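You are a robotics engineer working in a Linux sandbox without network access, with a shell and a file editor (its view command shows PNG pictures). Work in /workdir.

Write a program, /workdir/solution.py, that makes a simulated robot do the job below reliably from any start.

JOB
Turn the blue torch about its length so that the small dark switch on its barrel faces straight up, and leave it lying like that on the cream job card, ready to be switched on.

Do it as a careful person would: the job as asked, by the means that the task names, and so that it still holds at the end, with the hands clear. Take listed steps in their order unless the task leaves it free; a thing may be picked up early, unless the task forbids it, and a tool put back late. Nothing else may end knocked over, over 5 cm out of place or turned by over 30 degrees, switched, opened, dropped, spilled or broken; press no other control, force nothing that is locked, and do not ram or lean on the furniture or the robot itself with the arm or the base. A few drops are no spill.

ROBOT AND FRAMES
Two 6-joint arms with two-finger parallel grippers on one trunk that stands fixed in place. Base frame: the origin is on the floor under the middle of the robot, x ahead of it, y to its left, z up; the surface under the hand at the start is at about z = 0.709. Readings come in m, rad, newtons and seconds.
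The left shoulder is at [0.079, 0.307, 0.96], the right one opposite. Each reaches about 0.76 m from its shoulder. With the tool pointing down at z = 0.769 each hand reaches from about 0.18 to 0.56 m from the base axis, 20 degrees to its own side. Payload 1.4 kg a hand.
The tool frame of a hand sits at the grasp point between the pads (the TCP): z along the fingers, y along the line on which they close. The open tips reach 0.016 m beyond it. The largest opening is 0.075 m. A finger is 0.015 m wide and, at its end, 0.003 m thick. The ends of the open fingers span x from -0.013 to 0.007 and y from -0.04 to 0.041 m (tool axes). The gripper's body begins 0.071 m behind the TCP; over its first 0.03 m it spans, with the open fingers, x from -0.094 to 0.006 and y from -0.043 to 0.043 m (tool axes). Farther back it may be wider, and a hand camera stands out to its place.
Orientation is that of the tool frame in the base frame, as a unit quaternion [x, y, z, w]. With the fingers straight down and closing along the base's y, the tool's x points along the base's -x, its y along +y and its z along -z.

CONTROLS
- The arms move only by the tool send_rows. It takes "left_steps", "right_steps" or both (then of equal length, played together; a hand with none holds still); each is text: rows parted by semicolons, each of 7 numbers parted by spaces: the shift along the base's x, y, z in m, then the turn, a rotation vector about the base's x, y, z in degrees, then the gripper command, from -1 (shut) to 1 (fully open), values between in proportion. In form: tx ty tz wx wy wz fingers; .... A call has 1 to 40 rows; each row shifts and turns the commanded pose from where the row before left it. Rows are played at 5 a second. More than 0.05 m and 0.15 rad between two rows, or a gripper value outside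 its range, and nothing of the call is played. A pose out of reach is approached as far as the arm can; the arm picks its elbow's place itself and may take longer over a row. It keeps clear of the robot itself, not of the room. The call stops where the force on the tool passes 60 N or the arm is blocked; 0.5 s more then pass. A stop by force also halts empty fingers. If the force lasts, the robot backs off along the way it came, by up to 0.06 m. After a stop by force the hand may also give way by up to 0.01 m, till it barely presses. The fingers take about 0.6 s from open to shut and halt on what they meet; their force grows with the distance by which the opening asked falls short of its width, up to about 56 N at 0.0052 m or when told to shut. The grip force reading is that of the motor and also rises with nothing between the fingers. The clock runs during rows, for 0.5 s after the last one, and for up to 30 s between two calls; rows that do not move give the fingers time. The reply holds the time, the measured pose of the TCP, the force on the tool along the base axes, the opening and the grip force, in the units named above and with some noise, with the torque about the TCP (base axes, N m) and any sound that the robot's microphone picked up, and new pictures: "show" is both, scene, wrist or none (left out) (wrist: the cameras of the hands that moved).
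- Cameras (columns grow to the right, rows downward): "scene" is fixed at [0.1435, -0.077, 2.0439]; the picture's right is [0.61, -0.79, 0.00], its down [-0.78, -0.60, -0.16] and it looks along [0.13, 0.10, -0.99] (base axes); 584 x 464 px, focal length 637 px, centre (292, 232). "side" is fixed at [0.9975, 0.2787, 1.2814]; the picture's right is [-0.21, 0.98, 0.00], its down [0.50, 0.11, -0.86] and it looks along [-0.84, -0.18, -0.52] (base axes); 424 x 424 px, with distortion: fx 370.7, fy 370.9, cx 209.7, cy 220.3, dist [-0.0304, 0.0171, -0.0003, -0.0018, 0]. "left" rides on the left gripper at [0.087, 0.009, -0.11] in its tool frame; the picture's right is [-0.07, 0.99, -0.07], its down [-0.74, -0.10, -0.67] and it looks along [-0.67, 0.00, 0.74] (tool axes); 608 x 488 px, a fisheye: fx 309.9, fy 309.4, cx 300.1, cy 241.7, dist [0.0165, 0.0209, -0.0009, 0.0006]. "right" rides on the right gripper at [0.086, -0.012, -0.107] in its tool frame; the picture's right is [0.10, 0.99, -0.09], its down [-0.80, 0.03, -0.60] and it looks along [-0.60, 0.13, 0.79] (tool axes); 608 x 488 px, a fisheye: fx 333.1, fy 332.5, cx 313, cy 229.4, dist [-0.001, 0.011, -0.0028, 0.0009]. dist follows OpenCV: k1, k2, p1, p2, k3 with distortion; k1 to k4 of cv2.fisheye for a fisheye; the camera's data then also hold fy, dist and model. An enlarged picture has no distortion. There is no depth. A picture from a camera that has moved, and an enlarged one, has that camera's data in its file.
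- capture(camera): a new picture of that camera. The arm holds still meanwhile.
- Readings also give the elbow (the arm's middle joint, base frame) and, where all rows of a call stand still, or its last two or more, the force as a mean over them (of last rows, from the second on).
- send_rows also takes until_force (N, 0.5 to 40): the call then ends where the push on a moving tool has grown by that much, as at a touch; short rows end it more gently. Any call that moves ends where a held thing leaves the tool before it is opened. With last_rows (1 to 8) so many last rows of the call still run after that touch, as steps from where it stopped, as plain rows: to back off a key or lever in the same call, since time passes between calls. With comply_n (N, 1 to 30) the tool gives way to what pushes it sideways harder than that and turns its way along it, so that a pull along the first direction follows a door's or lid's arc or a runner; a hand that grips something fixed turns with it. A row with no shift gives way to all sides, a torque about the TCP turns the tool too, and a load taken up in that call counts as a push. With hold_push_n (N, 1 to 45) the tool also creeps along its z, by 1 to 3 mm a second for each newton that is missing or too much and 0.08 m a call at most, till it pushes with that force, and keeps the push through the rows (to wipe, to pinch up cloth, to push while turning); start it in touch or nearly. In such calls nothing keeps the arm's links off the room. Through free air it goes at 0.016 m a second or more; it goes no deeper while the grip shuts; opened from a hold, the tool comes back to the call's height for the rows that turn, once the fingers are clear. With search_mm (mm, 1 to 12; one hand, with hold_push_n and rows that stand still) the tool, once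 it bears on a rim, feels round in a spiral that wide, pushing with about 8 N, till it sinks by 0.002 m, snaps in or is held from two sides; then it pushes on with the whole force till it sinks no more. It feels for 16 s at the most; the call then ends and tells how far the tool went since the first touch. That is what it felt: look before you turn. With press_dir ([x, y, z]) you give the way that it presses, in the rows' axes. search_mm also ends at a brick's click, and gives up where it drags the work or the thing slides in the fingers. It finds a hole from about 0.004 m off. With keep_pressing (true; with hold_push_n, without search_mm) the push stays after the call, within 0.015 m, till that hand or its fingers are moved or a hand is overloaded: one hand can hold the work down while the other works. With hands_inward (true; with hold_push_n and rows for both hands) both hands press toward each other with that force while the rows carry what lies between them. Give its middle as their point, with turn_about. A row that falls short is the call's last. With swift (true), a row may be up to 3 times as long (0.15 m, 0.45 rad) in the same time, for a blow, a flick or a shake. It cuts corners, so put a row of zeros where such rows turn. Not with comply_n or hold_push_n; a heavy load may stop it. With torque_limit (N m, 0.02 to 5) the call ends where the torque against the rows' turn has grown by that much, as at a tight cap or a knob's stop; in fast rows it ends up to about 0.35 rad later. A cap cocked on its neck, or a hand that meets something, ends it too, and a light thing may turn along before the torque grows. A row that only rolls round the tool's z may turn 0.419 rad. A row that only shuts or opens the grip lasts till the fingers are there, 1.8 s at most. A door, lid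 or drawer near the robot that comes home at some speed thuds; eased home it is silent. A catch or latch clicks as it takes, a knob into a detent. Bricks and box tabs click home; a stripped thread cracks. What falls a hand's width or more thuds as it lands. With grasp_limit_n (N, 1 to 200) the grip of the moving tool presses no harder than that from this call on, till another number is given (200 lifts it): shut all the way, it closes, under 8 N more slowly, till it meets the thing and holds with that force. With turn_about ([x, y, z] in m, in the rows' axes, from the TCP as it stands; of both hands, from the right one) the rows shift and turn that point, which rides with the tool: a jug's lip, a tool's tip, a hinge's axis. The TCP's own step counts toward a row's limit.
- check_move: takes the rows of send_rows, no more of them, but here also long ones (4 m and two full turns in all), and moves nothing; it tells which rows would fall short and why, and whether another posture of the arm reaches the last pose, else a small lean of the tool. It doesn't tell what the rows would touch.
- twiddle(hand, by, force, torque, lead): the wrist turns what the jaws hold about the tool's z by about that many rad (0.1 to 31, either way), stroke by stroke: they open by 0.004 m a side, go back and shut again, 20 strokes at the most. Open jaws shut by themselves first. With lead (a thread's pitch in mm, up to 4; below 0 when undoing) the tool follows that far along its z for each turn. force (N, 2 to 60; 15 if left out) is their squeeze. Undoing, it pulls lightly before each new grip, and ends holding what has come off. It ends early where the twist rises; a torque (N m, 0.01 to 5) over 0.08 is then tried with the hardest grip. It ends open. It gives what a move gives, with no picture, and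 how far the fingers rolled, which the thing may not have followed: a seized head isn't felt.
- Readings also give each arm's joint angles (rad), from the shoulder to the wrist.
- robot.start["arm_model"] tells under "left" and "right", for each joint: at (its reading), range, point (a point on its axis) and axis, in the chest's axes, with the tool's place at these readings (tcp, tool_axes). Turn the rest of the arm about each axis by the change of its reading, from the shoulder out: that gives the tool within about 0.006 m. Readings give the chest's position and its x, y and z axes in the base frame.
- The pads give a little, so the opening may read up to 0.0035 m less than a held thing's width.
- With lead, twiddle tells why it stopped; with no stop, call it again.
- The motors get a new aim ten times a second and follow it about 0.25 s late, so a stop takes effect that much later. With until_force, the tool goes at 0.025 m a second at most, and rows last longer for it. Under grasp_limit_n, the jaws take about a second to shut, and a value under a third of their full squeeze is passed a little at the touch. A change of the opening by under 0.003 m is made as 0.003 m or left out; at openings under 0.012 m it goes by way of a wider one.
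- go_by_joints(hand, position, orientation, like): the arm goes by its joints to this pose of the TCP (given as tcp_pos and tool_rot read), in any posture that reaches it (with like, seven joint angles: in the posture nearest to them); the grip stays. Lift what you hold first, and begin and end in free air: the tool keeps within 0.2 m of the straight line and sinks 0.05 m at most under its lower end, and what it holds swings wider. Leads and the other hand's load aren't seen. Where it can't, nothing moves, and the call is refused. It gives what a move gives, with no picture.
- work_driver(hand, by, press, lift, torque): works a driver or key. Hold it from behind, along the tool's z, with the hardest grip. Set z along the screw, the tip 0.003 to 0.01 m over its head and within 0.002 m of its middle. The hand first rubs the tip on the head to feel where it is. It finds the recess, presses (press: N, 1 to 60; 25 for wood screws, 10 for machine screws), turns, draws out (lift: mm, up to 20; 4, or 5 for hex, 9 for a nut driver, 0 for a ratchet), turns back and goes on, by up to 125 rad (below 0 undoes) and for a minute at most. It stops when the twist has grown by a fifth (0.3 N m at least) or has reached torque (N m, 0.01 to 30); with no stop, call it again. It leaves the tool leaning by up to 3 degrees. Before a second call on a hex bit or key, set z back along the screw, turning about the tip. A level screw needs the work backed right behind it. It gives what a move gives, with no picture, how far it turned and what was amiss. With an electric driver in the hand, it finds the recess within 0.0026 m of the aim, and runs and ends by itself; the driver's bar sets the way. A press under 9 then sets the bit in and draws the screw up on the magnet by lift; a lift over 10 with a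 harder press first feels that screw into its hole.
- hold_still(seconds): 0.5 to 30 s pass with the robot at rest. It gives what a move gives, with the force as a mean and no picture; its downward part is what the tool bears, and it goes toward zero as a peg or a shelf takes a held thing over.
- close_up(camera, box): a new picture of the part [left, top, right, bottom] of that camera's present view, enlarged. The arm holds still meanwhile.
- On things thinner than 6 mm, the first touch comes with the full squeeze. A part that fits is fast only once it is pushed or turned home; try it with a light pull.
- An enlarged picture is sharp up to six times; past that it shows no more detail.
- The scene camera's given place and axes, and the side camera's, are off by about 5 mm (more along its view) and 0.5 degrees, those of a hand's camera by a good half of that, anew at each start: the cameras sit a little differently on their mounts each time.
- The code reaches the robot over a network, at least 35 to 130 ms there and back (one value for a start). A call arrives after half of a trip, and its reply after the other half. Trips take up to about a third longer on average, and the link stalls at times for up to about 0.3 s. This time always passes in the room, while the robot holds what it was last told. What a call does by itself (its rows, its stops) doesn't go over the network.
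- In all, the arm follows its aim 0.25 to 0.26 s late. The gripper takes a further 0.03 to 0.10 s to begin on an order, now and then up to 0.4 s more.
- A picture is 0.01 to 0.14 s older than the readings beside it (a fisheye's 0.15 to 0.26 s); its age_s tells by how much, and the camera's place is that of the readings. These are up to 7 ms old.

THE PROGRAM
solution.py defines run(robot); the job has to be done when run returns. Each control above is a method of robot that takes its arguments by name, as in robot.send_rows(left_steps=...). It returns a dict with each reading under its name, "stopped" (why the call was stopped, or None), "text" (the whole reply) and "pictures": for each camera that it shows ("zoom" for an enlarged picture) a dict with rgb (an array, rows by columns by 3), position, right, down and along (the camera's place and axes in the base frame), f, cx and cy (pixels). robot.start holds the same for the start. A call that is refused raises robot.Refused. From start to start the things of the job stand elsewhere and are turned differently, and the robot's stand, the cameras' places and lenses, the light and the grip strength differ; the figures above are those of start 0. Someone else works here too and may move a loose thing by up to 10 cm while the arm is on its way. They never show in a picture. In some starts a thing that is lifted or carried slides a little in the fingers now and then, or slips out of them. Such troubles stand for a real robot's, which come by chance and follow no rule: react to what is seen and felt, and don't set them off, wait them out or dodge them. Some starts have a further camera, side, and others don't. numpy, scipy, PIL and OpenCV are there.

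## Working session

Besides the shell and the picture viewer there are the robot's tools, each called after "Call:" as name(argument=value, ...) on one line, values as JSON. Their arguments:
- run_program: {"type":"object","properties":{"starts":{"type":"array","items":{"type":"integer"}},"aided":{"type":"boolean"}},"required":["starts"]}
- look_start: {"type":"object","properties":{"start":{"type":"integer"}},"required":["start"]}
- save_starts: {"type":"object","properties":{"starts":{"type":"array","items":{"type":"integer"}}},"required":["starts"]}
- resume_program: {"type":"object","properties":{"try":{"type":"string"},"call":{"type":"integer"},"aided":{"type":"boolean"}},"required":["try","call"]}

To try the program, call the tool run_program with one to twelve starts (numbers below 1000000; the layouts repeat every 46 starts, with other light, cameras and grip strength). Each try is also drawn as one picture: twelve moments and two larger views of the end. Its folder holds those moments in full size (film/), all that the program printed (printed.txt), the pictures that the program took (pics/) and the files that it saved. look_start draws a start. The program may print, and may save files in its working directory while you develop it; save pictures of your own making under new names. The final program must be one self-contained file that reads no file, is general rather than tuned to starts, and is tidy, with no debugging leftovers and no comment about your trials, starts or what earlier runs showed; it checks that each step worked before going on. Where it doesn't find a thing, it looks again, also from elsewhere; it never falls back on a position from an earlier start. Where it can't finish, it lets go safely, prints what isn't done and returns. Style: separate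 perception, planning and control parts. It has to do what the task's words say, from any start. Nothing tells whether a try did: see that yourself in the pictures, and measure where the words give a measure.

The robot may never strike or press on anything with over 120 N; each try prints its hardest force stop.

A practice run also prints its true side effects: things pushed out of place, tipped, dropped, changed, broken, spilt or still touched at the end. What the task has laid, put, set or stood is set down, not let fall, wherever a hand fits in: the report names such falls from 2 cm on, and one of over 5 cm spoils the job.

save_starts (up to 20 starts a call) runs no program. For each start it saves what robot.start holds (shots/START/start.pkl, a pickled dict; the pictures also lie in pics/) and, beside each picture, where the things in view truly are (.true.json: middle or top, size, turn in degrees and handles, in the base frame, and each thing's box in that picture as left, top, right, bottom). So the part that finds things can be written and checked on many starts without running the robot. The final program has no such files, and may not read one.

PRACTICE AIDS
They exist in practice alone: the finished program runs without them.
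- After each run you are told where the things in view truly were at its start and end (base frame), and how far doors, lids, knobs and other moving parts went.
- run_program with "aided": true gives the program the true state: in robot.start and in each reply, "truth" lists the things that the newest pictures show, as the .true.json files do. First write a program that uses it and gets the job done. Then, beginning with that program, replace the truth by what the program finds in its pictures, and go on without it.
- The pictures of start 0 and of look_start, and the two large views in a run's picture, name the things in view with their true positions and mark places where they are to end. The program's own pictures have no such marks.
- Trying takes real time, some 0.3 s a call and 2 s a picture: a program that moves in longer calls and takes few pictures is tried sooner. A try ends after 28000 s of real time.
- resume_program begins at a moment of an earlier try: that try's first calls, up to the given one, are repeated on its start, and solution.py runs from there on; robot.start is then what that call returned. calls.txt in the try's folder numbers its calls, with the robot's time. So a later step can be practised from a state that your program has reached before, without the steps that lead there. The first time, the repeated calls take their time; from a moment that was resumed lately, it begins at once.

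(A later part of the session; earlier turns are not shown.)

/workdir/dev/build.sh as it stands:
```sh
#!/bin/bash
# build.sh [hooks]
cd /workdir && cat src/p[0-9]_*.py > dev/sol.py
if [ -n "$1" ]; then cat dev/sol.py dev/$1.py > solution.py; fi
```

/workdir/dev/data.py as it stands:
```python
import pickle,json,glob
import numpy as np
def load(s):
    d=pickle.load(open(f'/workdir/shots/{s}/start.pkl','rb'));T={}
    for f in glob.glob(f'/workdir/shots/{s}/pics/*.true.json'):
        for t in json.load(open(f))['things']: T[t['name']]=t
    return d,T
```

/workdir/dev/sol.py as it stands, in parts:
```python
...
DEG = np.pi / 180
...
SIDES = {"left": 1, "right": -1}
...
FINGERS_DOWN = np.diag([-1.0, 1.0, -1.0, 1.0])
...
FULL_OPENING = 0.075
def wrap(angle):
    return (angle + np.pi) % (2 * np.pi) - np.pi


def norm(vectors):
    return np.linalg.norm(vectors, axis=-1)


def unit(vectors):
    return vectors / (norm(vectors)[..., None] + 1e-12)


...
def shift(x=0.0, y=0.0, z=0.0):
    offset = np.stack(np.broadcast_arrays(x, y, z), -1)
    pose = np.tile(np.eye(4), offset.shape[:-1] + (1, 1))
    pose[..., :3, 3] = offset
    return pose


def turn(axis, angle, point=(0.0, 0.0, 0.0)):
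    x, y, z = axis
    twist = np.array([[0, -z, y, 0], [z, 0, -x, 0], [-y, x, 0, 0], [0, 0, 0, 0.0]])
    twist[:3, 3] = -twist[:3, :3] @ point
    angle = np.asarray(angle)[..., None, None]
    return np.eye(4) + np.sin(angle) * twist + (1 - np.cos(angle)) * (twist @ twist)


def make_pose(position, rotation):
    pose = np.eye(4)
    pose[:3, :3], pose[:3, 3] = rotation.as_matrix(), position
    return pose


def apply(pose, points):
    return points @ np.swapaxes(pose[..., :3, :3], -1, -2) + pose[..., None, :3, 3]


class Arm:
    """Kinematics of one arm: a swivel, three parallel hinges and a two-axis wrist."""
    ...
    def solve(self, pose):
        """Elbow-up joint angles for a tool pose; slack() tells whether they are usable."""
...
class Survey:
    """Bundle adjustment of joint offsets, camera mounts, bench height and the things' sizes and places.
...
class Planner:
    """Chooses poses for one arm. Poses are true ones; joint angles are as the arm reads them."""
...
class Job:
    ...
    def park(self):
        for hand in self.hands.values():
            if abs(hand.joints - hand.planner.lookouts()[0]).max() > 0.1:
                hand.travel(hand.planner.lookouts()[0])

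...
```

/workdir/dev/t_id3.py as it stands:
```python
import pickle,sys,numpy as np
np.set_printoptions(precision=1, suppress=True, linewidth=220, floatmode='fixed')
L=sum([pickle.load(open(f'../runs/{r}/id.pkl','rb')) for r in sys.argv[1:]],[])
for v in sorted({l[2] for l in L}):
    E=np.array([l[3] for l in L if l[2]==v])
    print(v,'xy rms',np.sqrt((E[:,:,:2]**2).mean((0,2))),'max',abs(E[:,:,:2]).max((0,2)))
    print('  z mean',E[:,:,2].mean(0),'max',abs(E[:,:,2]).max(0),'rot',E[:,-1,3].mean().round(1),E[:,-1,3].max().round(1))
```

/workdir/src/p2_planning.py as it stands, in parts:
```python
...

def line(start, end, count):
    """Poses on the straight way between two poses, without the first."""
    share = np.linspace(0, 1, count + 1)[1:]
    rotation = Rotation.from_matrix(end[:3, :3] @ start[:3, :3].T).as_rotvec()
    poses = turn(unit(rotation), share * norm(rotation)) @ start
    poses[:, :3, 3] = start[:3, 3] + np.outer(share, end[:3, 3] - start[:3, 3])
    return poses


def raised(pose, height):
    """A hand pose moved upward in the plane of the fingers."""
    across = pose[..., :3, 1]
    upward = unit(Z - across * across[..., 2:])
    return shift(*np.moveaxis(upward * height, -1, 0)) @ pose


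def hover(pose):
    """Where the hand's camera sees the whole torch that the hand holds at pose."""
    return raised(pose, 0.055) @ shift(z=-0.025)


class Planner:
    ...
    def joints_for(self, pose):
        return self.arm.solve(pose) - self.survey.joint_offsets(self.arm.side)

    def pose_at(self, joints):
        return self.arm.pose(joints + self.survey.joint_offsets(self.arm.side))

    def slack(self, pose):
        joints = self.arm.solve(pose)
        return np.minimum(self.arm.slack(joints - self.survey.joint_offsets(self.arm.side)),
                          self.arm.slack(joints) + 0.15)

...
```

```bash
cd /workdir/dev; cat ../runs/010_start3/printed.txt | head; python3 t_id3.py 010_start3
```

```text
right 0.7486722623301147 0.49974375116536063
right 0.9305751619529463 0.8506071012962056
right 0.7650357002220203 0.7657772170775736
left 0.9624078135543428 0.7018119819060097
left 0.9181900260842533 0.9342875228302523
A xy rms [2.4 1.1 1.4 1.4 0.8 0.7 0.8 1.0 1.0 1.1 1.0 0.7 0.7] max [4.1 3.1 3.2 3.0 1.6 1.7 1.8 3.8 2.7 3.2 3.8 1.5 2.6]
  z mean [ 2.5  0.9  1.8 -0.7 -0.8 -0.1  0.7  0.5  1.0  1.8  1.7  1.6  1.4] max [13.3  5.3  4.6  8.5  5.2  3.2  6.7  5.5  9.8 10.3 10.4 11.2 12.0] rot 0.7 1.4
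B xy rms [2.4 1.1 1.2 1.1 0.8 0.6 0.7 0.9 0.6 0.6 0.4 0.5 0.4] max [4.6 3.2 3.1 3.9 2.2 1.3 2.9 2.6 1.8 1.9 0.8 1.4 0.9]
  z mean [ 3.0  1.8  1.8  0.2  0.1 -0.0  1.1  1.2  1.1  1.1  1.1  0.7  0.8] max [12.7  4.9  6.8  3.8  2.9  1.9  4.8  5.2  3.8  5.5  5.6  3.9  3.6] rot 0.6 1.3
C xy rms [2.9 2.0 1.8 1.0 1.0 0.7 1.0 0.7 0.7 0.6 0.8 0.5 0.8] max [6.3 4.0 5.0 2.0 2.5 1.6 3.1 1.3 1.6 1.4 2.5 1.0 1.8]
  z mean [ 4.9  3.1  1.9 -0.6 -0.7 -0.2  0.8  0.4  0.8  0.8  0.7  0.9  0.5] max [14.2 13.5  5.0  5.6  3.9  2.1  3.1  4.9  4.8  5.3  3.4  3.8  4.7] rot 0.9 1.4
D xy rms [2.0 1.2 1.4 1.4 0.9 0.8 0.8 0.6 0.7 0.8 0.6 0.7 0.6] max [4.4 2.6 3.8 4.2 2.3 1.7 1.9 1.4 1.4 1.9 1.3 2.2 1.4]
  z mean [ 3.9  2.8  2.6 -0.4 -0.9 -0.3  0.7  0.7  1.2  1.3  0.9  0.8  1.4] max [13.9  5.3  6.9  4.1  3.2  2.5  4.0  2.6  3.6  3.5  3.0  3.8  3.9] rot 0.7 1.3
```

```bash
cd /workdir/dev; ./build.sh; cat > t_far.py <<'E'
from sol import *
from data import load
import collections
S=collections.defaultdict(list)
for s in range(36):
    d,T=load(s);t=T['torch'];c=T['job card'];b=c['centre'][2]
    for n,o in T.items():
        if 'foot_top_z' in o: S[n].append([o['foot_top_z'][1]-b,*o['centre'][:2],*o['size'][:2]])
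    tr=T.get('dark green tray')
    arms={h:Arm(d,h) for h in SIDES}
    r=[norm(np.array(t['centre'])-a.points[1]) for a in arms.values()]
    if min(r)>.58 or s in (1,26): print(s,'torch',t['centre'],round(wrap((t['yaw']+180)*DEG)/DEG),'L',t['size'][0],'h',round(t['centre'][2]-b,3),'card',c['centre'],c['yaw'],'tray',tr and tr['centre'][:2],'r',np.round(r,3))
for n,v in S.items():
    v=np.array(v);print(n,len(v),'top',v[:,0].min().round(3),v[:,0].max().round(3),'x',v[:,1].min().round(2),v[:,1].max().round(2),'y',v[:,2].min().round(2),v[:,2].max().round(2),v[:,3:].mean(0).round(2))
a=arms['left'];print(np.round(apply(np.linalg.inv(a.tool),a.points),3),np.round(norm(np.diff(a.points,axis=0)),3),a.limits)
E
python3 t_far.py
```

```text
1 torch [0.372, 0.024, 0.71] -3 L 0.144 h 0.019 card [0.426, -0.134, 0.691] -175.0 tray None r [0.469 0.499]
13 torch [0.628, 0.142, 0.83] -5 L 0.166 h 0.026 card [0.58, -0.172, 0.804] 21.0 tray [0.646, 0.233] r [0.585 0.712]
14 torch [0.727, 0.108, 0.813] -2 L 0.191 h 0.026 card [0.583, -0.094, 0.787] 67.0 tray None r [0.69  0.776]
20 torch [0.723, 0.043, 0.83] -6 L 0.169 h 0.026 card [0.586, -0.043, 0.804] -178.0 tray None r [0.703 0.738]
22 torch [0.589, 0.081, 0.735] 5 L 0.167 h 0.026 card [0.571, -0.084, 0.709] -22.0 tray None r [0.605 0.671]
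23 torch [0.606, 0.076, 0.742] 45 L 0.153 h 0.049 card [0.624, -0.08, 0.693] 139.0 tray [0.55, 0.159] r [0.611 0.679]
26 torch [0.412, 0.086, 0.789] -1 L 0.162 h 0.022 card [0.492, -0.067, 0.767] 122.0 tray [0.434, 0.156] r [0.439 0.532]
28 torch [0.599, 0.073, 0.824] 0 L 0.193 h 0.03 card [0.495, -0.081, 0.794] 161.0 tray None r [0.59 0.65]
30 torch [0.735, 0.086, 0.818] 0 L 0.188 h 0.029 card [0.587, -0.087, 0.789] -25.0 tray None r [0.71  0.771]
33 torch [0.594, 0.103, 0.768] 46 L 0.168 h 0.054 card [0.634, -0.066, 0.714] -161.0 tray [0.526, 0.183] r [0.582 0.677]
torch 36 top 0.042 0.081 x 0.32 0.74 y -0.01 0.15 [0.17 0.04]
job card 36 top 0.0 0.001 x 0.22 0.64 y -0.23 0.02 [0.15 0.1 ]
steel shaft stand 12 top 0.035 0.043 x 0.27 0.6 y 0.4 0.62 [0.05 0.05]
shaft blank 33 top 0.011 0.205 x 0.37 0.74 y -0.53 0.2 [0.01 0.01]
red parts bin 19 top 0.048 0.062 x 0.42 0.72 y 0.27 0.45 [0.17 0.11]
driving dog 21 top 0.011 0.013 x 0.34 0.61 y -0.47 -0.29 [0.06 0.02]
master shaft 1 top 0.016 0.016 x 0.4 0.4 y 0.1 0.1 [0.01 0.01]
dark green tray 26 top 0.026 0.034 x 0.34 0.65 y 0.13 0.26 [0.3  0.22]
yellow gauge case 2 top 0.026 0.028 x 0.68 0.69 y -0.05 0.01 [0.21 0.06]
yellow hole plate 3 top 0.16 0.173 x 0.65 0.71 y -0.35 -0.31 [0.33 0.24]
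ground shaft 4 top 0.187 0.204 x 0.62 0.71 y -0.44 -0.32 [0.01 0.01]
blue crate 1 top 0.227 0.227 x 0.72 0.72 y -0.3 -0.3 [0.4  0.31]
rubber stamp 1 top 0.073 0.073 x 0.21 0.21 y 0.72 0.72 [0.06 0.03]
blue parts bin 1 top 0.051 0.051 x 0.34 0.34 y 0.79 0.79 [0.15 0.1 ]
ink pad 1 top 0.012 0.012 x 0.16 0.16 y 0.85 0.85 [0.1  0.07]
[[ 0.268 -0.223  0.018]
 [ 0.251 -0.21  -0.023]
 [ 0.162 -0.144 -0.262]
 [-0.044  0.001 -0.24 ]
 [-0.076  0.023 -0.166]
 [-0.044 -0.    -0.131]] [0.046 0.264 0.252 0.084 0.053] [[-2.58309  3.01942]
 [-1.53589  2.05949]
 [ 0.03491  3.05433]
 [-1.53589  1.53589]
 [ 0.03491  3.10669]
 [-2.05949  2.05949]]
```

```bash
cd /workdir; cp -r src dev/src_v1; cat > src/p3_control.py <<'E'
# ======================================================================
# Control
# ======================================================================

GRIP_FORCE = 40
JOINT_FRICTION = np.array([0.1, 0.65, 0.4, 0.2, 0.25, 0.15]) * DEG
REVERSAL = 0.25 * DEG
TRIM_GAIN = 0.6


class Setback(Exception):
    """A step did not work; the job looks again and retries."""


class Hand:
    """Moves one arm.

    Its soft joints stop short of their aim. So each is aimed ahead in the way it is heading,
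    and a trim takes up what the tool still misses its goal by.
    """

    def __init__(self, robot, planner):
        self.robot, self.planner = robot, planner
        self.arm, self.side = planner.arm, planner.arm.side
        self.opening = FULL_OPENING
        self._read(robot.start)
        self._start_afresh()

    @property
    def pose(self):
        return self.planner.pose_at(self.joints)

    @property
    def miss(self):
        return self.arm.pose(self.goal)[:3, 3] - self.arm.pose(self.joints)[:3, 3]

    def _read(self, reply):
        rotation = Rotation.from_quat(reply[f"{self.side}_tool_rot"])
        self.joints = self.arm.solve(make_pose(reply[f"{self.side}_tcp_pos"], rotation))
        self.width = reply[f"{self.side}_grip_width"]

    def _start_afresh(self):
        self.goal, self.aim = self.joints, self.arm.pose(self.joints)
        self.heading, self.trim = np.zeros(6), np.zeros(3)

    def _rows(self, aims):
        aims = np.array([self.aim, *aims])
        rotations = Rotation.from_matrix(aims[:, :3, :3])
        turns = (rotations[1:] * rotations[:-1].inv()).as_rotvec(degrees=True)
        fingers = np.full(len(turns), 2 * self.opening / FULL_OPENING - 1)
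        rows = np.column_stack([np.diff(aims[:, :3, 3], axis=0), turns, fingers])
        return {f"{self.side}_steps": "; ".join(" ".join(f"{value:.6f}" for value in row) for row in rows)}

    def _send(self, aims, **options):
        for first in range(0, len(aims), 40):
            batch = aims[first:first + 40]
            reply = self.robot.send_rows(**self._rows(batch), **options)
            self._read(reply)
            self.aim = batch[-1]
            if reply["stopped"] or "out of reach" in reply["text"]:
                self._start_afresh()
                raise Setback(f"the {self.side} arm stopped: {reply['stopped'] or 'out of reach'}")

    def _follow(self, waypoints, stride):
        """Go through joint waypoints in rows of about stride metres."""
        aims = [self.aim]
        for waypoint in waypoints:
            count = int(abs(waypoint - self.goal).max() / (3 * stride)) + 2
            for joints in np.linspace(self.goal, waypoint, count + 1)[1:]:
                self.heading = np.clip(self.heading + (joints - self.goal) / REVERSAL, -1, 1)
                self.goal = joints
                aim = shift(*self.trim) @ self.arm.pose(joints + JOINT_FRICTION * self.heading)
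                aims.extend(line(aims[-1], aim, stride))
        self._send(aims[1:])
        self.trim = np.clip(self.trim + TRIM_GAIN * self.miss, -0.03, 0.03)

    def travel(self, joints):
        self.trim = np.zeros(3)
        self._follow([joints], 0.04)

    def glide(self, poses, stride=0.015):
        poses = np.reshape(poses, (-1, 4, 4))
        if self.planner.slack(poses).min() < -0.05:
            raise Setback(f"the {self.side} arm can't follow its path")
        self._follow(self.planner.joints_for(poses), stride)


E
python3 - <<'E'
p='/workdir/src/p2_planning.py';s=open(p).read()
a=s.index('def line(');b=s.index('def raised(')
s=s[:a]+'''def line(start, end, stride):
    """Poses at most stride metres and 3 * stride rad apart on the straight way to end, without start."""
    rotation = Rotation.from_matrix(end[:3, :3] @ start[:3, :3].T).as_rotvec()
    stretch = end[:3, 3] - start[:3, 3]
    share = np.linspace(0, 1, int(max(norm(stretch), norm(rotation) / 3) / stride) + 2)[1:]
    poses = turn(unit(rotation), share * norm(rotation)) @ start
    poses[:, :3, 3] = start[:3, 3] + np.outer(share, stretch)
    return poses


'''+s[b:]
open(p,'w').write(s)
E
cd dev; cat > x_id3.py <<'E'


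import pickle
def run(robot):
    global JOINT_FRICTION, REVERSAL
    F0 = JOINT_FRICTION.copy()
    job = Job(robot); job.park()
    rng = np.random.default_rng(1)
    log = []
    for side, x, y, pitch, yaw in [('right', .30, -.06, 18, 30), ('left', .42, .08, 18, 0), ('left', .71, .10, 50, -10)]:
        job.park()
        h = job.hands[side]; P = h.planner
        pose = shift(x, y, job.survey.bench + 0.13) @ turn(Z, yaw * DEG) @ turn(Y, -pitch * DEG) @ FINGERS_DOWN
        print(side, P.slack(pose), P.slack(hover(pose)))
        for rep in range(2):
          for variant in 'ABCD':
            f, r = dict(A=(0, .25), B=(1, .25), C=(1, .6), D=(.7, .4))[variant]
            JOINT_FRICTION, REVERSAL = F0 * f, r * DEG
            q = P.joints_for(hover(pose))
            h.travel(P.joints_for(shift(*rng.uniform([-.05, -.04, 0], [0, .04, .03])) @ hover(pose)) + rng.normal(size=6) * 0.01); h.travel(q)
            jump = np.append(rng.uniform(-.003, .003, 2), 0); errs = []
            for i, hh in enumerate([44, 38, 33, 29, 27, 26, 22, 18, 14, 10, 6, 3, 0, 6, 12, 18, 24]):
                t = shift(*(jump * (i > 2))) @ raised(pose, hh * 1e-3)
                h.glide(t)
                errs.append(np.append((h.pose[:3, 3] - t[:3, 3]) * 1e3, Rotation.from_matrix(h.pose[:3, :3] @ t[:3, :3].T).magnitude() / DEG))
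            log.append((side, x, variant, np.array(errs)))
    pickle.dump(log, open('id.pkl', 'wb'))
E
./build.sh x_id3
```

```text
(no output)
```

Call:
run_program(starts=[1,20,30], aided=true)

```text
start 1: the program crashed; ended at 328 s after 310 calls; force stops 0; side effects: none; picture: runs/011_start1/film.png
truly, at the start (base frame, m): torch middle [0.372, 0.024, 0.71], turned 177.0 degrees; job card middle [0.426, -0.134, 0.691], turned -175.0 degrees; shaft blank middle [0.546, -0.243, 0.851], turned 172.0 degrees; shaft blank middle [0.559, -0.232, 0.857], turned 170.0 degrees; shaft blank middle [0.56, -0.265, 0.851], turned -17.0 degrees; shaft blank middle [0.566, -0.274, 0.857], turned -14.0 degrees; shaft blank middle [0.57, -0.271, 0.865], turned -9.0 degrees; shaft blank middle [0.559, -0.295, 0.851], turned -17.0 degrees; shaft blank middle [0.578, -0.262, 0.862], turned -8.0 degrees; shaft blank middle [0.572, -0.3, 0.858], turned -16.0 degrees; shaft blank middle [0.565, -0.314, 0.851], turned -19.0 degrees; shaft blank middle [0.588, -0.274, 0.857], turned -11.0 degrees; shaft blank middle [0.6, -0.234, 0.863], turned 175.0 degrees; shaft blank middle [0.587, -0.289, 0.851], turned -21.0 degrees; shaft blank middle [0.373, 0.048, 0.698], turned 83.0 degrees; shaft blank middle [0.602, -0.266, 0.855], turned -17.0 degrees
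truly, at the end (base frame, m): torch middle [0.372, 0.024, 0.71], turned 177.0 degrees; job card middle [0.426, -0.134, 0.691], turned -175.0 degrees; yellow gauge case lid middle [0.722, 0.004, 0.719], turned to -0.0 degrees (shut 0.0, open 110.0); yellow gauge case middle [0.722, 0.004, 0.703], turned -175.0 degrees; shaft blank middle [0.7, -0.2, 0.851], turned 81.0 degrees; shaft blank middle [0.622, -0.195, 0.851], turned 79.0 degrees; shaft blank middle [0.654, -0.21, 0.851], turned 81.0 degrees; shaft blank middle [0.65, -0.216, 0.857], turned 81.0 degrees; red parts bin middle [0.526, 0.304, 0.715], turned -126.0 degrees; shaft blank middle [0.559, -0.295, 0.851], turned -17.0 degrees; shaft blank middle [0.565, -0.314, 0.851], turned -19.0 degrees; shaft blank middle [0.546, -0.243, 0.851], turned 172.0 degrees; shaft blank middle [0.572, -0.3, 0.858], turned -16.0 degrees; shaft blank middle [0.56, -0.265, 0.851], turned -17.0 degrees; shaft blank middle [0.566, -0.274, 0.857], turned -14.0 degrees; shaft blank middle [0.57, -0.271, 0.865], turned -9.0 degrees
truly, parts that move: dog thumb screw turns from 0 (shut) to 810 (open) degrees: 0 at the start, 0 to 0 on the way, 0 at the end; yellow gauge case lid turns from 0 (shut) to 110 (open) degrees: -0 at the start, -0 to -0 on the way, -0 at the end; comparator lever turns from 0 (shut) to 50 (open) degrees: -0 at the start, -0 to -0 on the way, -0 at the end
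right 0.9848910989922164 0.7277928747859097
left 0.8587322073187726 0.5869534633493628
left 0.0890986313629622 0.16323295882746186
Traceback (most recent call last):
  File "solution.py", line 1182, in run
    h.glide(t)
    ~~~~~~~^^^
  File "solution.py", line 893, in glide
    raise Setback(f"the {self.side} arm can't follow its path")
<run_path>.Setback: the left arm can't follow its path

start 20: the program crashed; ended at 343 s after 310 calls; force stops 0; side effects: none; picture: runs/011_start20/film.png
truly, at the start (base frame, m): torch middle [0.723, 0.043, 0.83], turned 174.0 degrees; job card middle [0.586, -0.043, 0.804], turned -178.0 degrees
truly, at the end (base frame, m): torch middle [0.723, 0.043, 0.83], turned 174.0 degrees; job card middle [0.586, -0.043, 0.804], turned -178.0 degrees; shaft blank middle [0.723, 0.084, 0.812], turned -97.0 degrees; dark green tray middle [0.751, 0.138, 0.819], turned 173.0 degrees; red parts bin middle [0.895, 0.34, 0.835], turned 179.0 degrees; steel shaft stand middle [0.85, 0.452, 0.825], turned 177.0 degrees
right 0.7457477239066979 0.43813779881541626
left 0.597980823737909 0.29141552061195974
left -0.2 -0.2
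Traceback (most recent call last):
  File "solution.py", line 1178, in run
    h.travel(P.joints_for(shift(*rng.uniform([-.05, -.04, 0], [0, .04, .03])) @ hover(pose)) + rng.normal(size=6) * 0.01); h.travel(q)
                                                                                                                           ~~~~~~~~^^^
  File "solution.py", line 888, in travel
    self._follow([joints], 0.04)
    ~~~~~~~~~~~~^^^^^^^^^^^^^^^^
  File "solution.py", line 883, in _follow
    self._send(aims[1:])
    ~~~~~~~~~~^^^^^^^^^^
  File "solution.py", line 871, in _send
    raise Setback(f"the {self.side} arm stopped: {reply['stopped'] or 'out of reach'}")
<run_path>.Setback: the left arm stopped: out of reach

start 30: the program crashed; ended at 339 s after 310 calls; force stops 0; side effects: none; picture: runs/011_start30/film.png
truly, at the start (base frame, m): torch middle [0.735, 0.086, 0.818], turned -180.0 degrees; job card middle [0.587, -0.087, 0.789], turned -25.0 degrees
truly, at the end (base frame, m): torch middle [0.735, 0.086, 0.818], turned -180.0 degrees; job card middle [0.587, -0.087, 0.789], turned -25.0 degrees; shaft blank middle [0.724, 0.122, 0.798], turned -90.0 degrees; dark green tray middle [0.745, 0.178, 0.806], turned -180.0 degrees; red parts bin middle [0.82, 0.402, 0.82], turned -167.0 degrees; yellow gauge case lid middle [1.089, 0.034, 0.821], turned to -0.0 degrees (shut 0.0, open 110.0)
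truly, parts that move: yellow gauge case lid turns from 0 (shut) to 110 (open) degrees: -0 at the start, -0 to -0 on the way, -0 at the end
right 0.7909754492569203 0.48418586758296356
left 0.639966205162814 0.3405285346052611
left -0.2 -0.2
Traceback (most recent call last):
  File "solution.py", line 1182, in run
    h.glide(t)
    ~~~~~~~^^^
  File "solution.py", line 893, in glide
    raise Setback(f"the {self.side} arm can't follow its path")
<run_path>.Setback: the left arm can't follow its path
```

```bash
cd /workdir/dev; python3 t_id3.py 011_start1 011_start20 011_start30
```

```text
Traceback (most recent call last):
  File "/workdir/dev/t_id3.py", line 3, in <module>
    L=sum([pickle.load(open(f'../runs/{r}/id.pkl','rb')) for r in sys.argv[1:]],[])
                       ~~~~^^^^^^^^^^^^^^^^^^^^^^^^^^^^
FileNotFoundError: [Errno 2] No such file or directory: '../runs/011_start1/id.pkl'
```

```bash
cd /workdir/dev; sed -i "s/('left', .71, .10, 50, -10)/('left', .665, .10, 50, -10)/" x_id3.py; ./build.sh x_id3; python3 - <<'E'
from sol import *
from data import load
for s in (20,30,14):
    d,T=load(s);arms={h:Arm(d,h) for h in SIDES};sv=Survey(arms,min(a.tool[2,3] for a in arms.values())-.22);P=Planner(arms['left'],sv)
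    pose = shift(.665,.1, sv.bench + 0.13) @ turn(Z, -10 * DEG) @ turn(Y, -50 * DEG) @ FINGERS_DOWN
    print(sv.bench,T['job card']['centre'][2],P.slack(pose),P.slack(raised(pose,.044)),P.slack(shift(0,-.04,.03)@hover(pose)))
E
```

```text
0.7888999999999999 0.804 0.49224228497982364 0.29113123088333176 -0.2
0.7775 0.789 0.526466685086777 0.3510940921412233 -0.2
0.7731 0.787 0.5389224291895294 0.37219101606141 -0.09014842950368168
```

```bash
cd /workdir/dev; sed -i "s/rng.uniform(\[-.05, -.04, 0\], \[0, .04, .03\])/rng.uniform([-.07, -.04, 0], [-.03, .04, .02])/" x_id3.py; grep -c -- '-.07' x_id3.py; ./build.sh x_id3
```

```text
1
```

Call:
run_program(starts=[14,20,30], aided=true)

```text
start 14: the program ran to its end; ended at 502 s after 460 calls; force stops 0; side effects: none; picture: runs/012_start14/film.png
truly, at the start (base frame, m): torch middle [0.727, 0.108, 0.813], turned 178.0 degrees; job card middle [0.583, -0.094, 0.787], turned 67.0 degrees
truly, at the end (base frame, m): torch middle [0.727, 0.108, 0.813], turned 178.0 degrees; job card middle [0.583, -0.094, 0.787], turned 67.0 degrees; shaft blank middle [0.76, 0.188, 0.796], turned -95.0 degrees; dark green tray middle [0.786, 0.242, 0.804], turned 175.0 degrees; feed handwheel middle [0.429, -0.747, 0.892], turned to 0.0 degrees (shut -720.0, open 720.0); red parts bin middle [0.923, 0.404, 0.816], turned 178.0 degrees; spark-out knob middle [0.316, -0.822, 1.008], turned to 0.0 degrees (shut 0.0, open 180.0)
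truly, parts that move: feed handwheel turns from -720 (shut) to 720 (open) degrees: 0 at the start, 0 to 0 on the way, 0 at the end; spark-out knob turns from 0 (shut) to 180 (open) degrees: 0 at the start, 0 to 0 on the way, 0 at the end
right 0.8077146907481598 0.5011040599994896
left 0.6558991571740447 0.35906170755617683
left 0.5389224291895294 0.460955454897411

start 20: the program ran to its end; ended at 505 s after 460 calls; force stops 0; side effects: none; picture: runs/012_start20/film.png
truly, at the start (base frame, m): torch middle [0.723, 0.043, 0.83], turned 174.0 degrees; job card middle [0.586, -0.043, 0.804], turned -178.0 degrees
truly, at the end (base frame, m): torch middle [0.723, 0.043, 0.83], turned 174.0 degrees; job card middle [0.586, -0.043, 0.804], turned -178.0 degrees; shaft blank middle [0.723, 0.084, 0.812], turned -97.0 degrees; dark green tray middle [0.751, 0.138, 0.819], turned 173.0 degrees; red parts bin middle [0.895, 0.34, 0.835], turned 179.0 degrees; steel shaft stand middle [0.85, 0.452, 0.825], turned 177.0 degrees
right 0.7457477239066979 0.43813779881541626
left 0.597980823737909 0.29141552061195974
left 0.49224228497982364 0.3789398487095937

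start 30: the program ran to its end; ended at 500 s after 460 calls; force stops 0; side effects: none; picture: runs/012_start30/film.png
truly, at the start (base frame, m): torch middle [0.735, 0.086, 0.818], turned -180.0 degrees; job card middle [0.587, -0.087, 0.789], turned -25.0 degrees
truly, at the end (base frame, m): torch middle [0.735, 0.086, 0.818], turned -180.0 degrees; job card middle [0.587, -0.087, 0.789], turned -25.0 degrees; shaft blank middle [0.724, 0.122, 0.798], turned -90.0 degrees; dark green tray middle [0.745, 0.178, 0.806], turned -180.0 degrees; red parts bin middle [0.82, 0.402, 0.82], turned -167.0 degrees; yellow gauge case lid middle [1.089, 0.034, 0.821], turned to -0.0 degrees (shut 0.0, open 110.0)
truly, parts that move: yellow gauge case lid turns from 0 (shut) to 110 (open) degrees: -0 at the start, -0 to -0 on the way, -0 at the end
right 0.7909754492569203 0.48418586758296356
left 0.639966205162814 0.3405285346052611
left 0.526466685086777 0.4394192887350424
```

```bash
cd /workdir/dev; python3 t_id3.py 012_start14 012_start20 012_start30
```

```text
A xy rms [2.0 1.1 0.9 0.9 0.6 0.6 0.4 0.6 0.6 0.6 0.5 0.5 0.5 1.4 1.1 0.8 0.6] max [4.5 2.1 1.9 1.6 1.5 1.2 1.1 1.5 1.5 1.5 1.2 1.0 1.3 2.4 2.1 1.7 1.4]
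  z mean [ 3.2  1.3 -0.7 -2.2 -1.3 -0.4 -0.2  0.7  1.0  0.5  0.2  0.3  0.3 -4.9 -3.0 -1.9 -1.7] max [ 6.5  4.1  8.3 10.1  9.4  7.7  5.5  5.4  3.7  3.1  3.2  2.2  3.6  7.9  8.4  5.4  7.3] rot 0.6 1.0
B xy rms [1.1 0.9 0.7 0.8 0.6 0.7 0.7 0.6 0.5 0.7 0.5 0.5 0.6 1.2 0.8 0.5 0.5] max [2.4 2.9 2.0 2.0 1.5 1.6 1.4 1.1 1.3 1.8 1.2 1.2 1.7 4.3 2.6 1.4 1.5]
  z mean [-0.5 -0.8 -0.7 -1.2 -0.5 -0.2  1.2 -0.2 -0.0 -0.1 -0.4 -0.5  0.4  1.8 -0.7 -1.5 -0.1] max [ 3.0 15.4  7.0  4.6  4.2  3.1  4.7  4.8  5.3  7.2  4.4  4.7  3.2 15.7  4.2  7.6  4.2] rot 0.3 0.7
C xy rms [1.2 0.8 0.6 0.8 0.6 0.6 0.6 0.5 0.4 0.5 0.5 0.5 0.4 1.1 0.9 0.7 0.8] max [2.6 2.4 1.3 2.2 1.2 1.2 1.7 1.3 1.1 1.1 1.0 1.3 0.9 3.2 2.1 2.1 2.8]
  z mean [-0.2 -2.8 -1.4  0.3  0.2 -0.5  0.4  0.2  0.1 -0.1 -0.0 -0.7  0.6  0.4 -1.5 -1.5 -0.4] max [ 3.3 16.2  5.0  6.8  2.8  3.7  2.8  2.7  2.6  5.6  5.9  3.6  3.8  8.1  6.5  9.5  9.0] rot 0.5 1.5
D xy rms [1.2 1.0 0.6 0.8 0.6 0.6 0.7 0.5 0.5 0.5 0.7 0.7 0.5 1.3 0.9 0.7 0.7] max [2.5 2.6 1.4 1.8 1.3 1.5 1.5 1.0 1.3 1.1 2.1 2.1 1.2 3.7 3.3 1.7 1.5]
  z mean [ 0.6 -1.0 -1.8 -0.5 -0.0  0.1  0.0  0.4  0.1  0.1  0.8 -0.4 -0.2 -1.6 -0.9 -2.0 -0.2] max [ 3.4 10.1 11.1  3.9  3.8  4.9  7.7  3.7  4.7  2.4  6.9  5.7  3.0 12.7  7.4  8.8  6.9] rot 0.5 0.9
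```

```bash
cd /workdir/dev; python3 - <<'E'
import pickle,numpy as np
for r in (14,20,30):
    L=pickle.load(open(f'../runs/012_start{r}/id.pkl','rb'))
    for l in L:
        if l[1]>.6 and l[2] in 'AC': print(r,l[2],' '.join('%3d'%round(z) for z in l[3][:,2]))
L=sum([pickle.load(open(f'../runs/012_start{r}/id.pkl','rb')) for r in (14,20,30)],[])
for x in (.3,.42,.665):
    print(x,[(v,np.sqrt(np.mean([l[3][1:13,2]**2 for l in L if l[1]==x and l[2]==v])).round(1).item(),np.abs([l[3][1:13,2] for l in L if l[1]==x and l[2]==v]).max().round(1).item(),np.abs([l[3][13:,2] for l in L if l[1]==x and l[2]==v]).max().round(1).item()) for v in 'ABCD'])
E
```

```text
14 A   0   2  -3   2   2   3  -2  -2   0   3  -3  -2   1  -4   2  -5  -2
14 C   1   2  -2  -4  -1   0  -3   0   3  -1   2   0   2   1  -3  -6   2
14 A   0   4  -2  -8  -9  -6  -1   3   4  -1   2   2   4  -3  -8   0  -2
14 C   0 -10  -5  -1  -2  -1   1  -3   1   6  -1   0   3  -1  -2   0   0
20 A  -1   4  -5   1   2   4  -5  -1   1   0  -1  -2  -1  -8   2  -2   7
20 C   0  -7  -2   4   3  -4   1   3  -1  -2   1  -4   0   6  -6   4  -3
20 A  -1   4  -4 -10  -7   0   1   2   2   0   0   2  -1  -7   5  -1  -7
20 C   3 -12  -1  -1   3   0   3   2   1   0   1  -2   0   6   0  -5   5
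30 A   0   1  -8   5   3   3   1  -2  -1  -1   1  -1  -1   1  -3  -3   2
30 C  -1 -16   0   7   0   0   0   2  -2  -4   1  -3   0   8   2  -6  -9
30 A   1  -2   3 -10  -9  -8   2   5   1   0   0  -2   1   2  -6   4  -2
30 C   1   1  -4   0   2  -2   0  -3   2   1  -6  -3   4   8  -3 -10   3
0.3 [('A', 1.4, 3.8, 6.5), ('B', 1.1, 3.9, 3.0), ('C', 0.8, 2.1, 3.1), ('D', 0.7, 1.9, 6.6)]
0.42 [('A', 1.1, 2.9, 6.4), ('B', 1.1, 4.2, 2.7), ('C', 0.9, 2.3, 4.0), ('D', 1.1, 3.9, 4.6)]
0.665 [('A', 3.8, 10.1, 8.4), ('B', 3.4, 15.4, 15.7), ('C', 3.6, 16.2, 9.5), ('D', 3.5, 11.1, 12.7)]
```

```bash
cd /workdir; python3 - <<'E'
p='/workdir/src/p3_control.py';s=open(p).read()
a=s.index('    def _follow(');b=s.index('    def travel(')
s=s[:a]+'''    def _follow(self, waypoints, stride):
        """Ease through joint waypoints in rows of about stride metres."""
        waypoints = np.vstack([self.goal, waypoints])
        distance = np.append(0, np.cumsum(abs(np.diff(waypoints, axis=0)).max(1) / 3 + 1e-6))
        progress = np.sin(np.linspace(0, np.pi / 2, int(distance[-1] / stride) + LEAST_ROWS + 1)[1:]) ** 2
        trim = np.clip(self.trim + TRIM_GAIN * self.miss, -0.03, 0.03)
        aims = [self.aim]
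        for share in progress:
            joints = np.array([np.interp(share * distance[-1], distance, joint) for joint in waypoints.T])
            self.heading = np.clip(self.heading + (joints - self.goal) / REVERSAL, -1, 1)
            self.goal = joints
            aim = self.arm.pose(joints + JOINT_FRICTION * self.heading)
            aims.extend(line(aims[-1], shift(*(self.trim + share * (trim - self.trim))) @ aim, 0.045))
        self.trim = trim
        self._send(aims[1:] + aims[-1:] * REST_ROWS)

'''+s[b:]
s=s.replace("REVERSAL = 0.25 * DEG","REVERSAL = 0.6 * DEG\nLEAST_ROWS = 4\nREST_ROWS = 1").replace("        self.trim = np.zeros(3)\n        self._follow([joints], 0.04)","        self._follow([joints], 0.028)")
open(p,'w').write(s)
p='/workdir/dev/x_id3.py';s=open(p).read()
s=s.replace("global JOINT_FRICTION, REVERSAL","global JOINT_FRICTION, REVERSAL, LEAST_ROWS, REST_ROWS, TRIM_GAIN").replace("('right', .30, -.06, 18, 30), ('left', .42, .08, 18, 0), ","").replace("'ABCD'","'ABCDEF'")
s=s.replace("f, r = dict(A=(0, .25), B=(1, .25), C=(1, .6), D=(.7, .4))[variant]","f, r, LEAST_ROWS, REST_ROWS, TRIM_GAIN = dict(A=(1, .6, 2, 0, .6), B=(1, .6, 4, 2, .6), C=(1, .6, 9, 2, .6), D=(1, .6, 2, 5, .6), E=(1, .6, 4, 2, .35), F=(0, .6, 4, 2, .5))[variant]").replace("h.glide(t)","h.glide(t, .006)")
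open(p,'w').write(s)
E
cd dev; ./build.sh x_id3
```

```text
(no output)
```

Call:
run_program(starts=[20,30], aided=true)

```text
start 20: the program ran to its end; ended at 489 s after 230 calls; force stops 0; side effects: none; picture: runs/013_start20/film.png
truly, at the start (base frame, m): torch middle [0.723, 0.043, 0.83], turned 174.0 degrees; job card middle [0.586, -0.043, 0.804], turned -178.0 degrees
truly, at the end (base frame, m): torch middle [0.723, 0.043, 0.83], turned 174.0 degrees; job card middle [0.586, -0.043, 0.804], turned -178.0 degrees; shaft blank middle [0.723, 0.084, 0.812], turned -97.0 degrees; dark green tray middle [0.751, 0.138, 0.819], turned 173.0 degrees; red parts bin middle [0.895, 0.34, 0.835], turned 179.0 degrees; steel shaft stand middle [0.85, 0.452, 0.825], turned 177.0 degrees
left 0.49224228497982364 0.3789398487095937

start 30: the program ran to its end; ended at 485 s after 230 calls; force stops 0; side effects: none; picture: runs/013_start30/film.png
truly, at the start (base frame, m): torch middle [0.735, 0.086, 0.818], turned -180.0 degrees; job card middle [0.587, -0.087, 0.789], turned -25.0 degrees
truly, at the end (base frame, m): torch middle [0.735, 0.086, 0.818], turned -180.0 degrees; job card middle [0.587, -0.087, 0.789], turned -25.0 degrees; shaft blank middle [0.724, 0.122, 0.798], turned -90.0 degrees; dark green tray middle [0.745, 0.178, 0.806], turned -180.0 degrees; red parts bin middle [0.82, 0.402, 0.82], turned -167.0 degrees; yellow gauge case lid middle [1.089, 0.034, 0.821], turned to -0.0 degrees (shut 0.0, open 110.0); yellow gauge case middle [1.089, 0.035, 0.803], turned -140.0 degrees
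truly, parts that move: yellow gauge case lid turns from 0 (shut) to 110 (open) degrees: -0 at the start, -0 to -0 on the way, -0 at the end
left 0.526466685086777 0.4394192887350424
```

```bash
cd /workdir/dev; python3 - <<'E'
import pickle,numpy as np
L=sum([pickle.load(open(f'../runs/013_start{r}/id.pkl','rb')) for r in (20,30)],[])
for v in 'ABCDEF':
    E=np.array([l[3] for l in L if l[2]==v])
    for e in E: print(v,' '.join('%3d'%round(z) for z in e[:,2]))
    print('   rms z %.1f xy %.2f'%(np.sqrt((E[:,:,2]**2).mean()),np.sqrt((E[:,4:,:2]**2).mean())))
E
```

```text
A   4 -14  -5   4   4  -1   1   3   5  -3  -2  -1   0   4   0  -4   6
A   1  -6   3   5  -3  -2  -1  -4   1  -2  -2   0   0   5   0  -1   1
A   1  -1  -2  -7  -3   1   0   2   1  -4  -1   3   6   1  -6   3  -2
A   4 -19   8   0   0   1  -4   0   4  -3  -1   0  -6  11  -5  -2  -1
   rms z 4.5 xy 0.89
B   1  -4   2   2   0   1   2  -4  -1   4   1  -5  -2   1  -1   0   2
B   2  -4   3  -7  -5   0   1   1   1   1   4  -4  -1  17   1  -5  -7
B   1  -9  -3   6  -1   0   4   2  -3  -4   0   0   0   2   3   0  -7
B   2  -8  -3  -1   0   1   2  -2   0   1   5  -6  -3   7   1  -2  -2
   rms z 3.9 xy 0.85
C   4 -16   4  -4  -3   3   4  -5   1   1  -1   2  -1   5   0  -5   3
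C   3 -17   5   1   0   2   7  -3  -3   1   2  -3  -2  11   2  -5  -3
C   2  -6  -5   0   4   2   0  -2  -4   1   1  -5  -2  12  -9   4  -4
C   1  -7  -1  -2  -1  -1  -1   0  -3   0   2  -1   0   5   1  -3  -3
   rms z 4.7 xy 0.86
D   2  -2  -5   0   0  -1   2   0   3   0   0   1   0   2  -3   2   1
D   0   2   4  -7  -5  -2   2   7   2  -2  -2   2  -5   6   1  -3  -5
D   3 -14   9  -6  -1   0   3  -1   3  -2  -3   0   3  10  -4  -3   0
D   6  -3   2  -1  -5   0   1  -8   0   4  10  -4  -1   2  -2  -8   6
   rms z 4.1 xy 0.88
E   1  -2   3  -6  -4  -3   0   1   4   0   1  -1  -1   0   2   3   1
E   1  -3   2  -6  -4   0   3   3   4  -1  -6  -3  -2   6   0  -4   3
E   2 -16  -3   1  -2  -1   0  -1   1  -1   0  -2  -1   7   8   1  -2
E   4  -2  -5  -6  -4  -3   2   0  -3   1  -1   1  -4   5   5   0  -1
   rms z 3.7 xy 0.84
F   5   7   0  -9  -6   1   1   0  -4  -3   0  -2   2  -5   0   0   4
F   4   6   1  -9  -2  -2   2   0  -4  -5  -1   3   2  -3  -5   1   9
F   6   5   1  -6  -4  -3   2   0   3   1  -2   1   5  -3  -6  -6   2
F   5   6  -2  -1  -3  -2  -2   1   3  -1   0   1   0  -6  -1  -4  -5
   rms z 3.8 xy 0.54
```

```bash
cd /workdir; python3 - <<'E'
p='/workdir/dev/x_id3.py';s=open(p).read()
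s=s.replace("import pickle\n",'''import pickle
MODE = ['j', 0]
def _follow(self, waypoints, stride):
        if len(self.trim) == 3: self.trim = np.zeros(6)
        waypoints = np.vstack([self.goal, waypoints])
        distance = np.append(0, np.cumsum(abs(np.diff(waypoints, axis=0)).max(1) / 3 + 1e-6))
        progress = np.sin(np.linspace(0, np.pi / 2, int(distance[-1] / stride) + 4)[1:]) ** 2
        P = self.arm.pose(self.goal)
        J = (self.arm.pose(self.goal + 1e-4 * np.eye(6)) - P)[:, :3, 3].T / 1e-4
        d = dict(j=np.linalg.pinv(J) @ self.miss, c=self.arm.solve(shift(*self.miss) @ P) - self.goal, q=self.goal - self.joints)[MODE[0]]
        trim = np.clip(self.trim + TRIM_GAIN * d, -0.06, 0.06)
        aims = [self.aim]; last = self.goal + self.trim * MODE[1]
        for share in progress:
            joints = np.array([np.interp(share * distance[-1], distance, joint) for joint in waypoints.T])
            tr = self.trim + share * (trim - self.trim)
            now = joints + tr * MODE[1]
            self.heading = np.clip(self.heading + (now - last) / REVERSAL, -1, 1); last = now
            self.goal = joints
            aims.extend(line(aims[-1], self.arm.pose(joints + tr + JOINT_FRICTION * self.heading), 0.045))
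        self.trim = trim
        self._send(aims[1:] + aims[-1:])
Hand._follow = _follow
''')
a=s.index("            f, r, LEAST");b=s.index("            JOINT_FRICTION, REVERSAL = F0")
s=s[:a]+"            f, r, MODE[0], MODE[1] = dict(A=(1, .6, 'j', 0), B=(1, .6, 'j', 1), C=(0, .6, 'j', 0), D=(1, .6, 'c', 1), E=(1.4, .4, 'j', 0), F=(1, .6, 'q', 0))[variant]\n"+s[b:]
s=s.replace("errs.append(np.append(","errs.append(np.r_[np.append(").replace("/ DEG))\n            log","/ DEG), h.joints, h.arm.solve(h.aim), h.goal])\n            log")
open(p,'w').write(s)
E
cd dev; ./build.sh x_id3; python3 -c "import ast;ast.parse(open('/workdir/solution.py').read())"
```

```text
(no output)
```

Call:
run_program(starts=[20,30], aided=true)

```text
start 20: the program ran to its end; ended at 383 s after 230 calls; force stops 0; side effects: none; picture: runs/014_start20/film.png
truly, at the start (base frame, m): torch middle [0.723, 0.043, 0.83], turned 174.0 degrees; job card middle [0.586, -0.043, 0.804], turned -178.0 degrees
truly, at the end (base frame, m): torch middle [0.723, 0.043, 0.83], turned 174.0 degrees; job card middle [0.586, -0.043, 0.804], turned -178.0 degrees; shaft blank middle [0.723, 0.084, 0.812], turned -97.0 degrees; dark green tray middle [0.751, 0.138, 0.819], turned 173.0 degrees; red parts bin middle [0.895, 0.34, 0.835], turned 179.0 degrees; steel shaft stand middle [0.85, 0.452, 0.825], turned 177.0 degrees
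left 0.49224228497982364 0.3789398487095937

start 30: the program ran to its end; ended at 379 s after 230 calls; force stops 0; side effects: none; picture: runs/014_start30/film.png
truly, at the start (base frame, m): torch middle [0.735, 0.086, 0.818], turned -180.0 degrees; job card middle [0.587, -0.087, 0.789], turned -25.0 degrees
truly, at the end (base frame, m): torch middle [0.735, 0.086, 0.818], turned -180.0 degrees; job card middle [0.587, -0.087, 0.789], turned -25.0 degrees; shaft blank middle [0.724, 0.122, 0.798], turned -90.0 degrees; dark green tray middle [0.745, 0.178, 0.806], turned -180.0 degrees; red parts bin middle [0.82, 0.402, 0.82], turned -167.0 degrees; yellow gauge case lid middle [1.089, 0.034, 0.821], turned to -0.0 degrees (shut 0.0, open 110.0); yellow gauge case middle [1.089, 0.035, 0.803], turned -140.0 degrees
truly, parts that move: yellow gauge case lid turns from 0 (shut) to 110 (open) degrees: -0 at the start, -0 to -0 on the way, -0 at the end
left 0.526466685086777 0.4394192887350424
```

```bash
cd /workdir/dev; cat > t_id4.py <<'E'
import pickle,numpy as np,sys,glob
L=sum([pickle.load(open(f,'rb')) for f in sorted(glob.glob(f'../runs/{sys.argv[1]}_*/id.pkl'))],[])
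for v in sorted({l[2] for l in L}):
    E=np.array([l[3] for l in L if l[2]==v])
    print(v,'max',' '.join('%3d'%round(z) for z in abs(E[:,:,2]).max(0)),'   rms z %.1f xy %.2f'%(np.sqrt((E[:,:,2]**2).mean()),np.sqrt((E[:,4:,:2]**2).mean())),'rot %.1f'%E[:,:,3].max())
E
python3 t_id4.py 014
```

```text
A max   6  12   7   6   4   3   2   2   6   5   3   4   4   5   5   3   6    rms z 3.5 xy 0.74 rot 1.5
B max   3   9   7   9   3   4   3   2   3   4   5   2   1   3   5   4   7    rms z 3.3 xy 0.85 rot 1.2
C max   6   4  13  10   9   7   4   6   2   5   3   2   2   6   8   7   4    rms z 4.0 xy 0.69 rot 1.1
D max   4  15  11   7   3   2   5   3   5   5   5   8   4   4   4   4   3    rms z 4.2 xy 0.89 rot 1.6
E max   1   9   8   4   4   4   2   4   5   5   8   4   4   9   6   2   2    rms z 3.8 xy 0.68 rot 2.0
F max   2  15   9   7   6   5   8   7   3   5   5   5   5   6   6   4   2    rms z 4.4 xy 0.68 rot 1.6
```

```bash
cd /workdir/dev; python3 - <<'E'
import pickle,numpy as np
D=np.pi/180
L=pickle.load(open('../runs/014_start30/id.pkl','rb'))
f=lambda v,k=100:' '.join('%4d'%round(x*k) for x in v)
for v in 'AC':
    e=[l[3] for l in L if l[2]==v][0]
    for i in range(1,len(e)):
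        q,a,g=e[i,4:10],e[i,10:16],e[i,16:22]
        print(v,'z%4d'%round(e[i,2]),'| dgoal',f((g-e[i-1,16:22])[1:4]/D),'| daim',f((a-e[i-1,10:16])[1:4]/D),'| dq',f((q-e[i-1,4:10])[1:4]/D),'| lag',f((a-q)[1:4]/D))
E
```

```text
A z  -2 | dgoal  -18  170 -152 | daim  -41  264 -135 | dq   29  115  -64 | lag  -18  160  -81
A z  -5 | dgoal  -10  132 -122 | daim  -32  132 -116 | dq   -2  144  -72 | lag  -48  148 -125
A z  -4 | dgoal -121  312 -192 | daim -231  294 -206 | dq -179  419 -284 | lag -100   24  -47
A z   1 | dgoal    0   46  -46 | daim   -5   29  -61 | dq  -15   32 -108 | lag  -90   21    0
A z  -1 | dgoal    0   23  -23 | daim   -2   29  -15 | dq    6   38  -27 | lag  -98   12   13
A z  -1 | dgoal    2   88  -89 | daim   -4   90  -84 | dq  -22  113  -68 | lag  -81  -11   -3
A z   0 | dgoal    4   84  -88 | daim   13   75  -99 | dq   -9   90  -94 | lag  -59  -26   -8
A z   5 | dgoal    6   81  -86 | daim   22   73  -98 | dq   12   -6  -47 | lag  -49   53  -59
A z   0 | dgoal    8   77  -85 | daim   37   85  -86 | dq  -14  225 -206 | lag    3  -87   61
A z   3 | dgoal    9   74  -83 | daim   22   70  -88 | dq   14    0  -14 | lag   12  -16  -13
A z   4 | dgoal    8   53  -62 | daim   34   54  -68 | dq    1   47  -66 | lag   44   -9  -16
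A z   4 | dgoal    9   52  -61 | daim   40   56  -65 | dq   26   36  -72 | lag   58   11   -8
A z   1 | dgoal  -17 -105  123 | daim  -24 -165  168 | dq    0 -101  126 | lag   34  -52   34
A z  -1 | dgoal  -13 -112  126 | daim  -26 -115  132 | dq  -12  -62   69 | lag   19 -106   97
A z   3 | dgoal   -9 -120  129 | daim  -31 -113  140 | dq   -5 -205  200 | lag   -6  -14   37
A z  -3 | dgoal   -5 -127  132 | daim   -6 -114  144 | dq   -9    5   29 | lag   -3 -133  152
C z   4 | dgoal  -18  170 -152 | daim   30  162 -187 | dq   88   30 -116 | lag   85  -27   -7
C z  -4 | dgoal  -10  132 -122 | daim    5  140 -120 | dq   19  210 -152 | lag   71  -97   25
C z   0 | dgoal    0   92  -93 | daim  -15   81  -98 | dq   12  -30    4 | lag   43   13  -78
C z   3 | dgoal   -2   48  -47 | daim    4   46  -52 | dq   -5   19  -36 | lag   53   40  -94
C z  -2 | dgoal   -1   24  -23 | daim   12   28  -25 | dq   -6  129 -124 | lag   71  -61    5
C z   1 | dgoal   -1   92  -91 | daim  -10   92  -87 | dq    7   31  -52 | lag   54    0  -30
C z  -2 | dgoal    2   88  -90 | daim    0   95  -81 | dq   16  113  -92 | lag   39  -19  -19
C z  -1 | dgoal    4   84  -88 | daim   -9   82  -84 | dq   -2   62  -60 | lag   31    2  -43
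C z   2 | dgoal    6   80  -86 | daim    2   79  -86 | dq    3   52  -93 | lag   31   29  -36
C z   0 | dgoal    8   77  -85 | daim    8   86  -75 | dq    9  103  -85 | lag   29   12  -27
C z  -1 | dgoal    7   56  -63 | daim    3   57  -60 | dq  -12   94  -83 | lag   44  -25   -4
C z   0 | dgoal    8   54  -62 | daim    8   50  -65 | dq    4   42  -59 | lag   47  -17  -10
C z  -6 | dgoal  -15 -109  124 | daim  -12 -109  123 | dq    9  -19   32 | lag   26 -108   81
C z   0 | dgoal  -11 -117  128 | daim  -41 -124  133 | dq   -6 -232  200 | lag   -9    1   14
C z  -7 | dgoal   -6 -125  131 | daim  -18 -115  146 | dq  -16   22   22 | lag  -11 -136  138
C z  -4 | dgoal   -2 -134  135 | daim  -38 -139  145 | dq    1 -209  224 | lag  -49  -66   60
```

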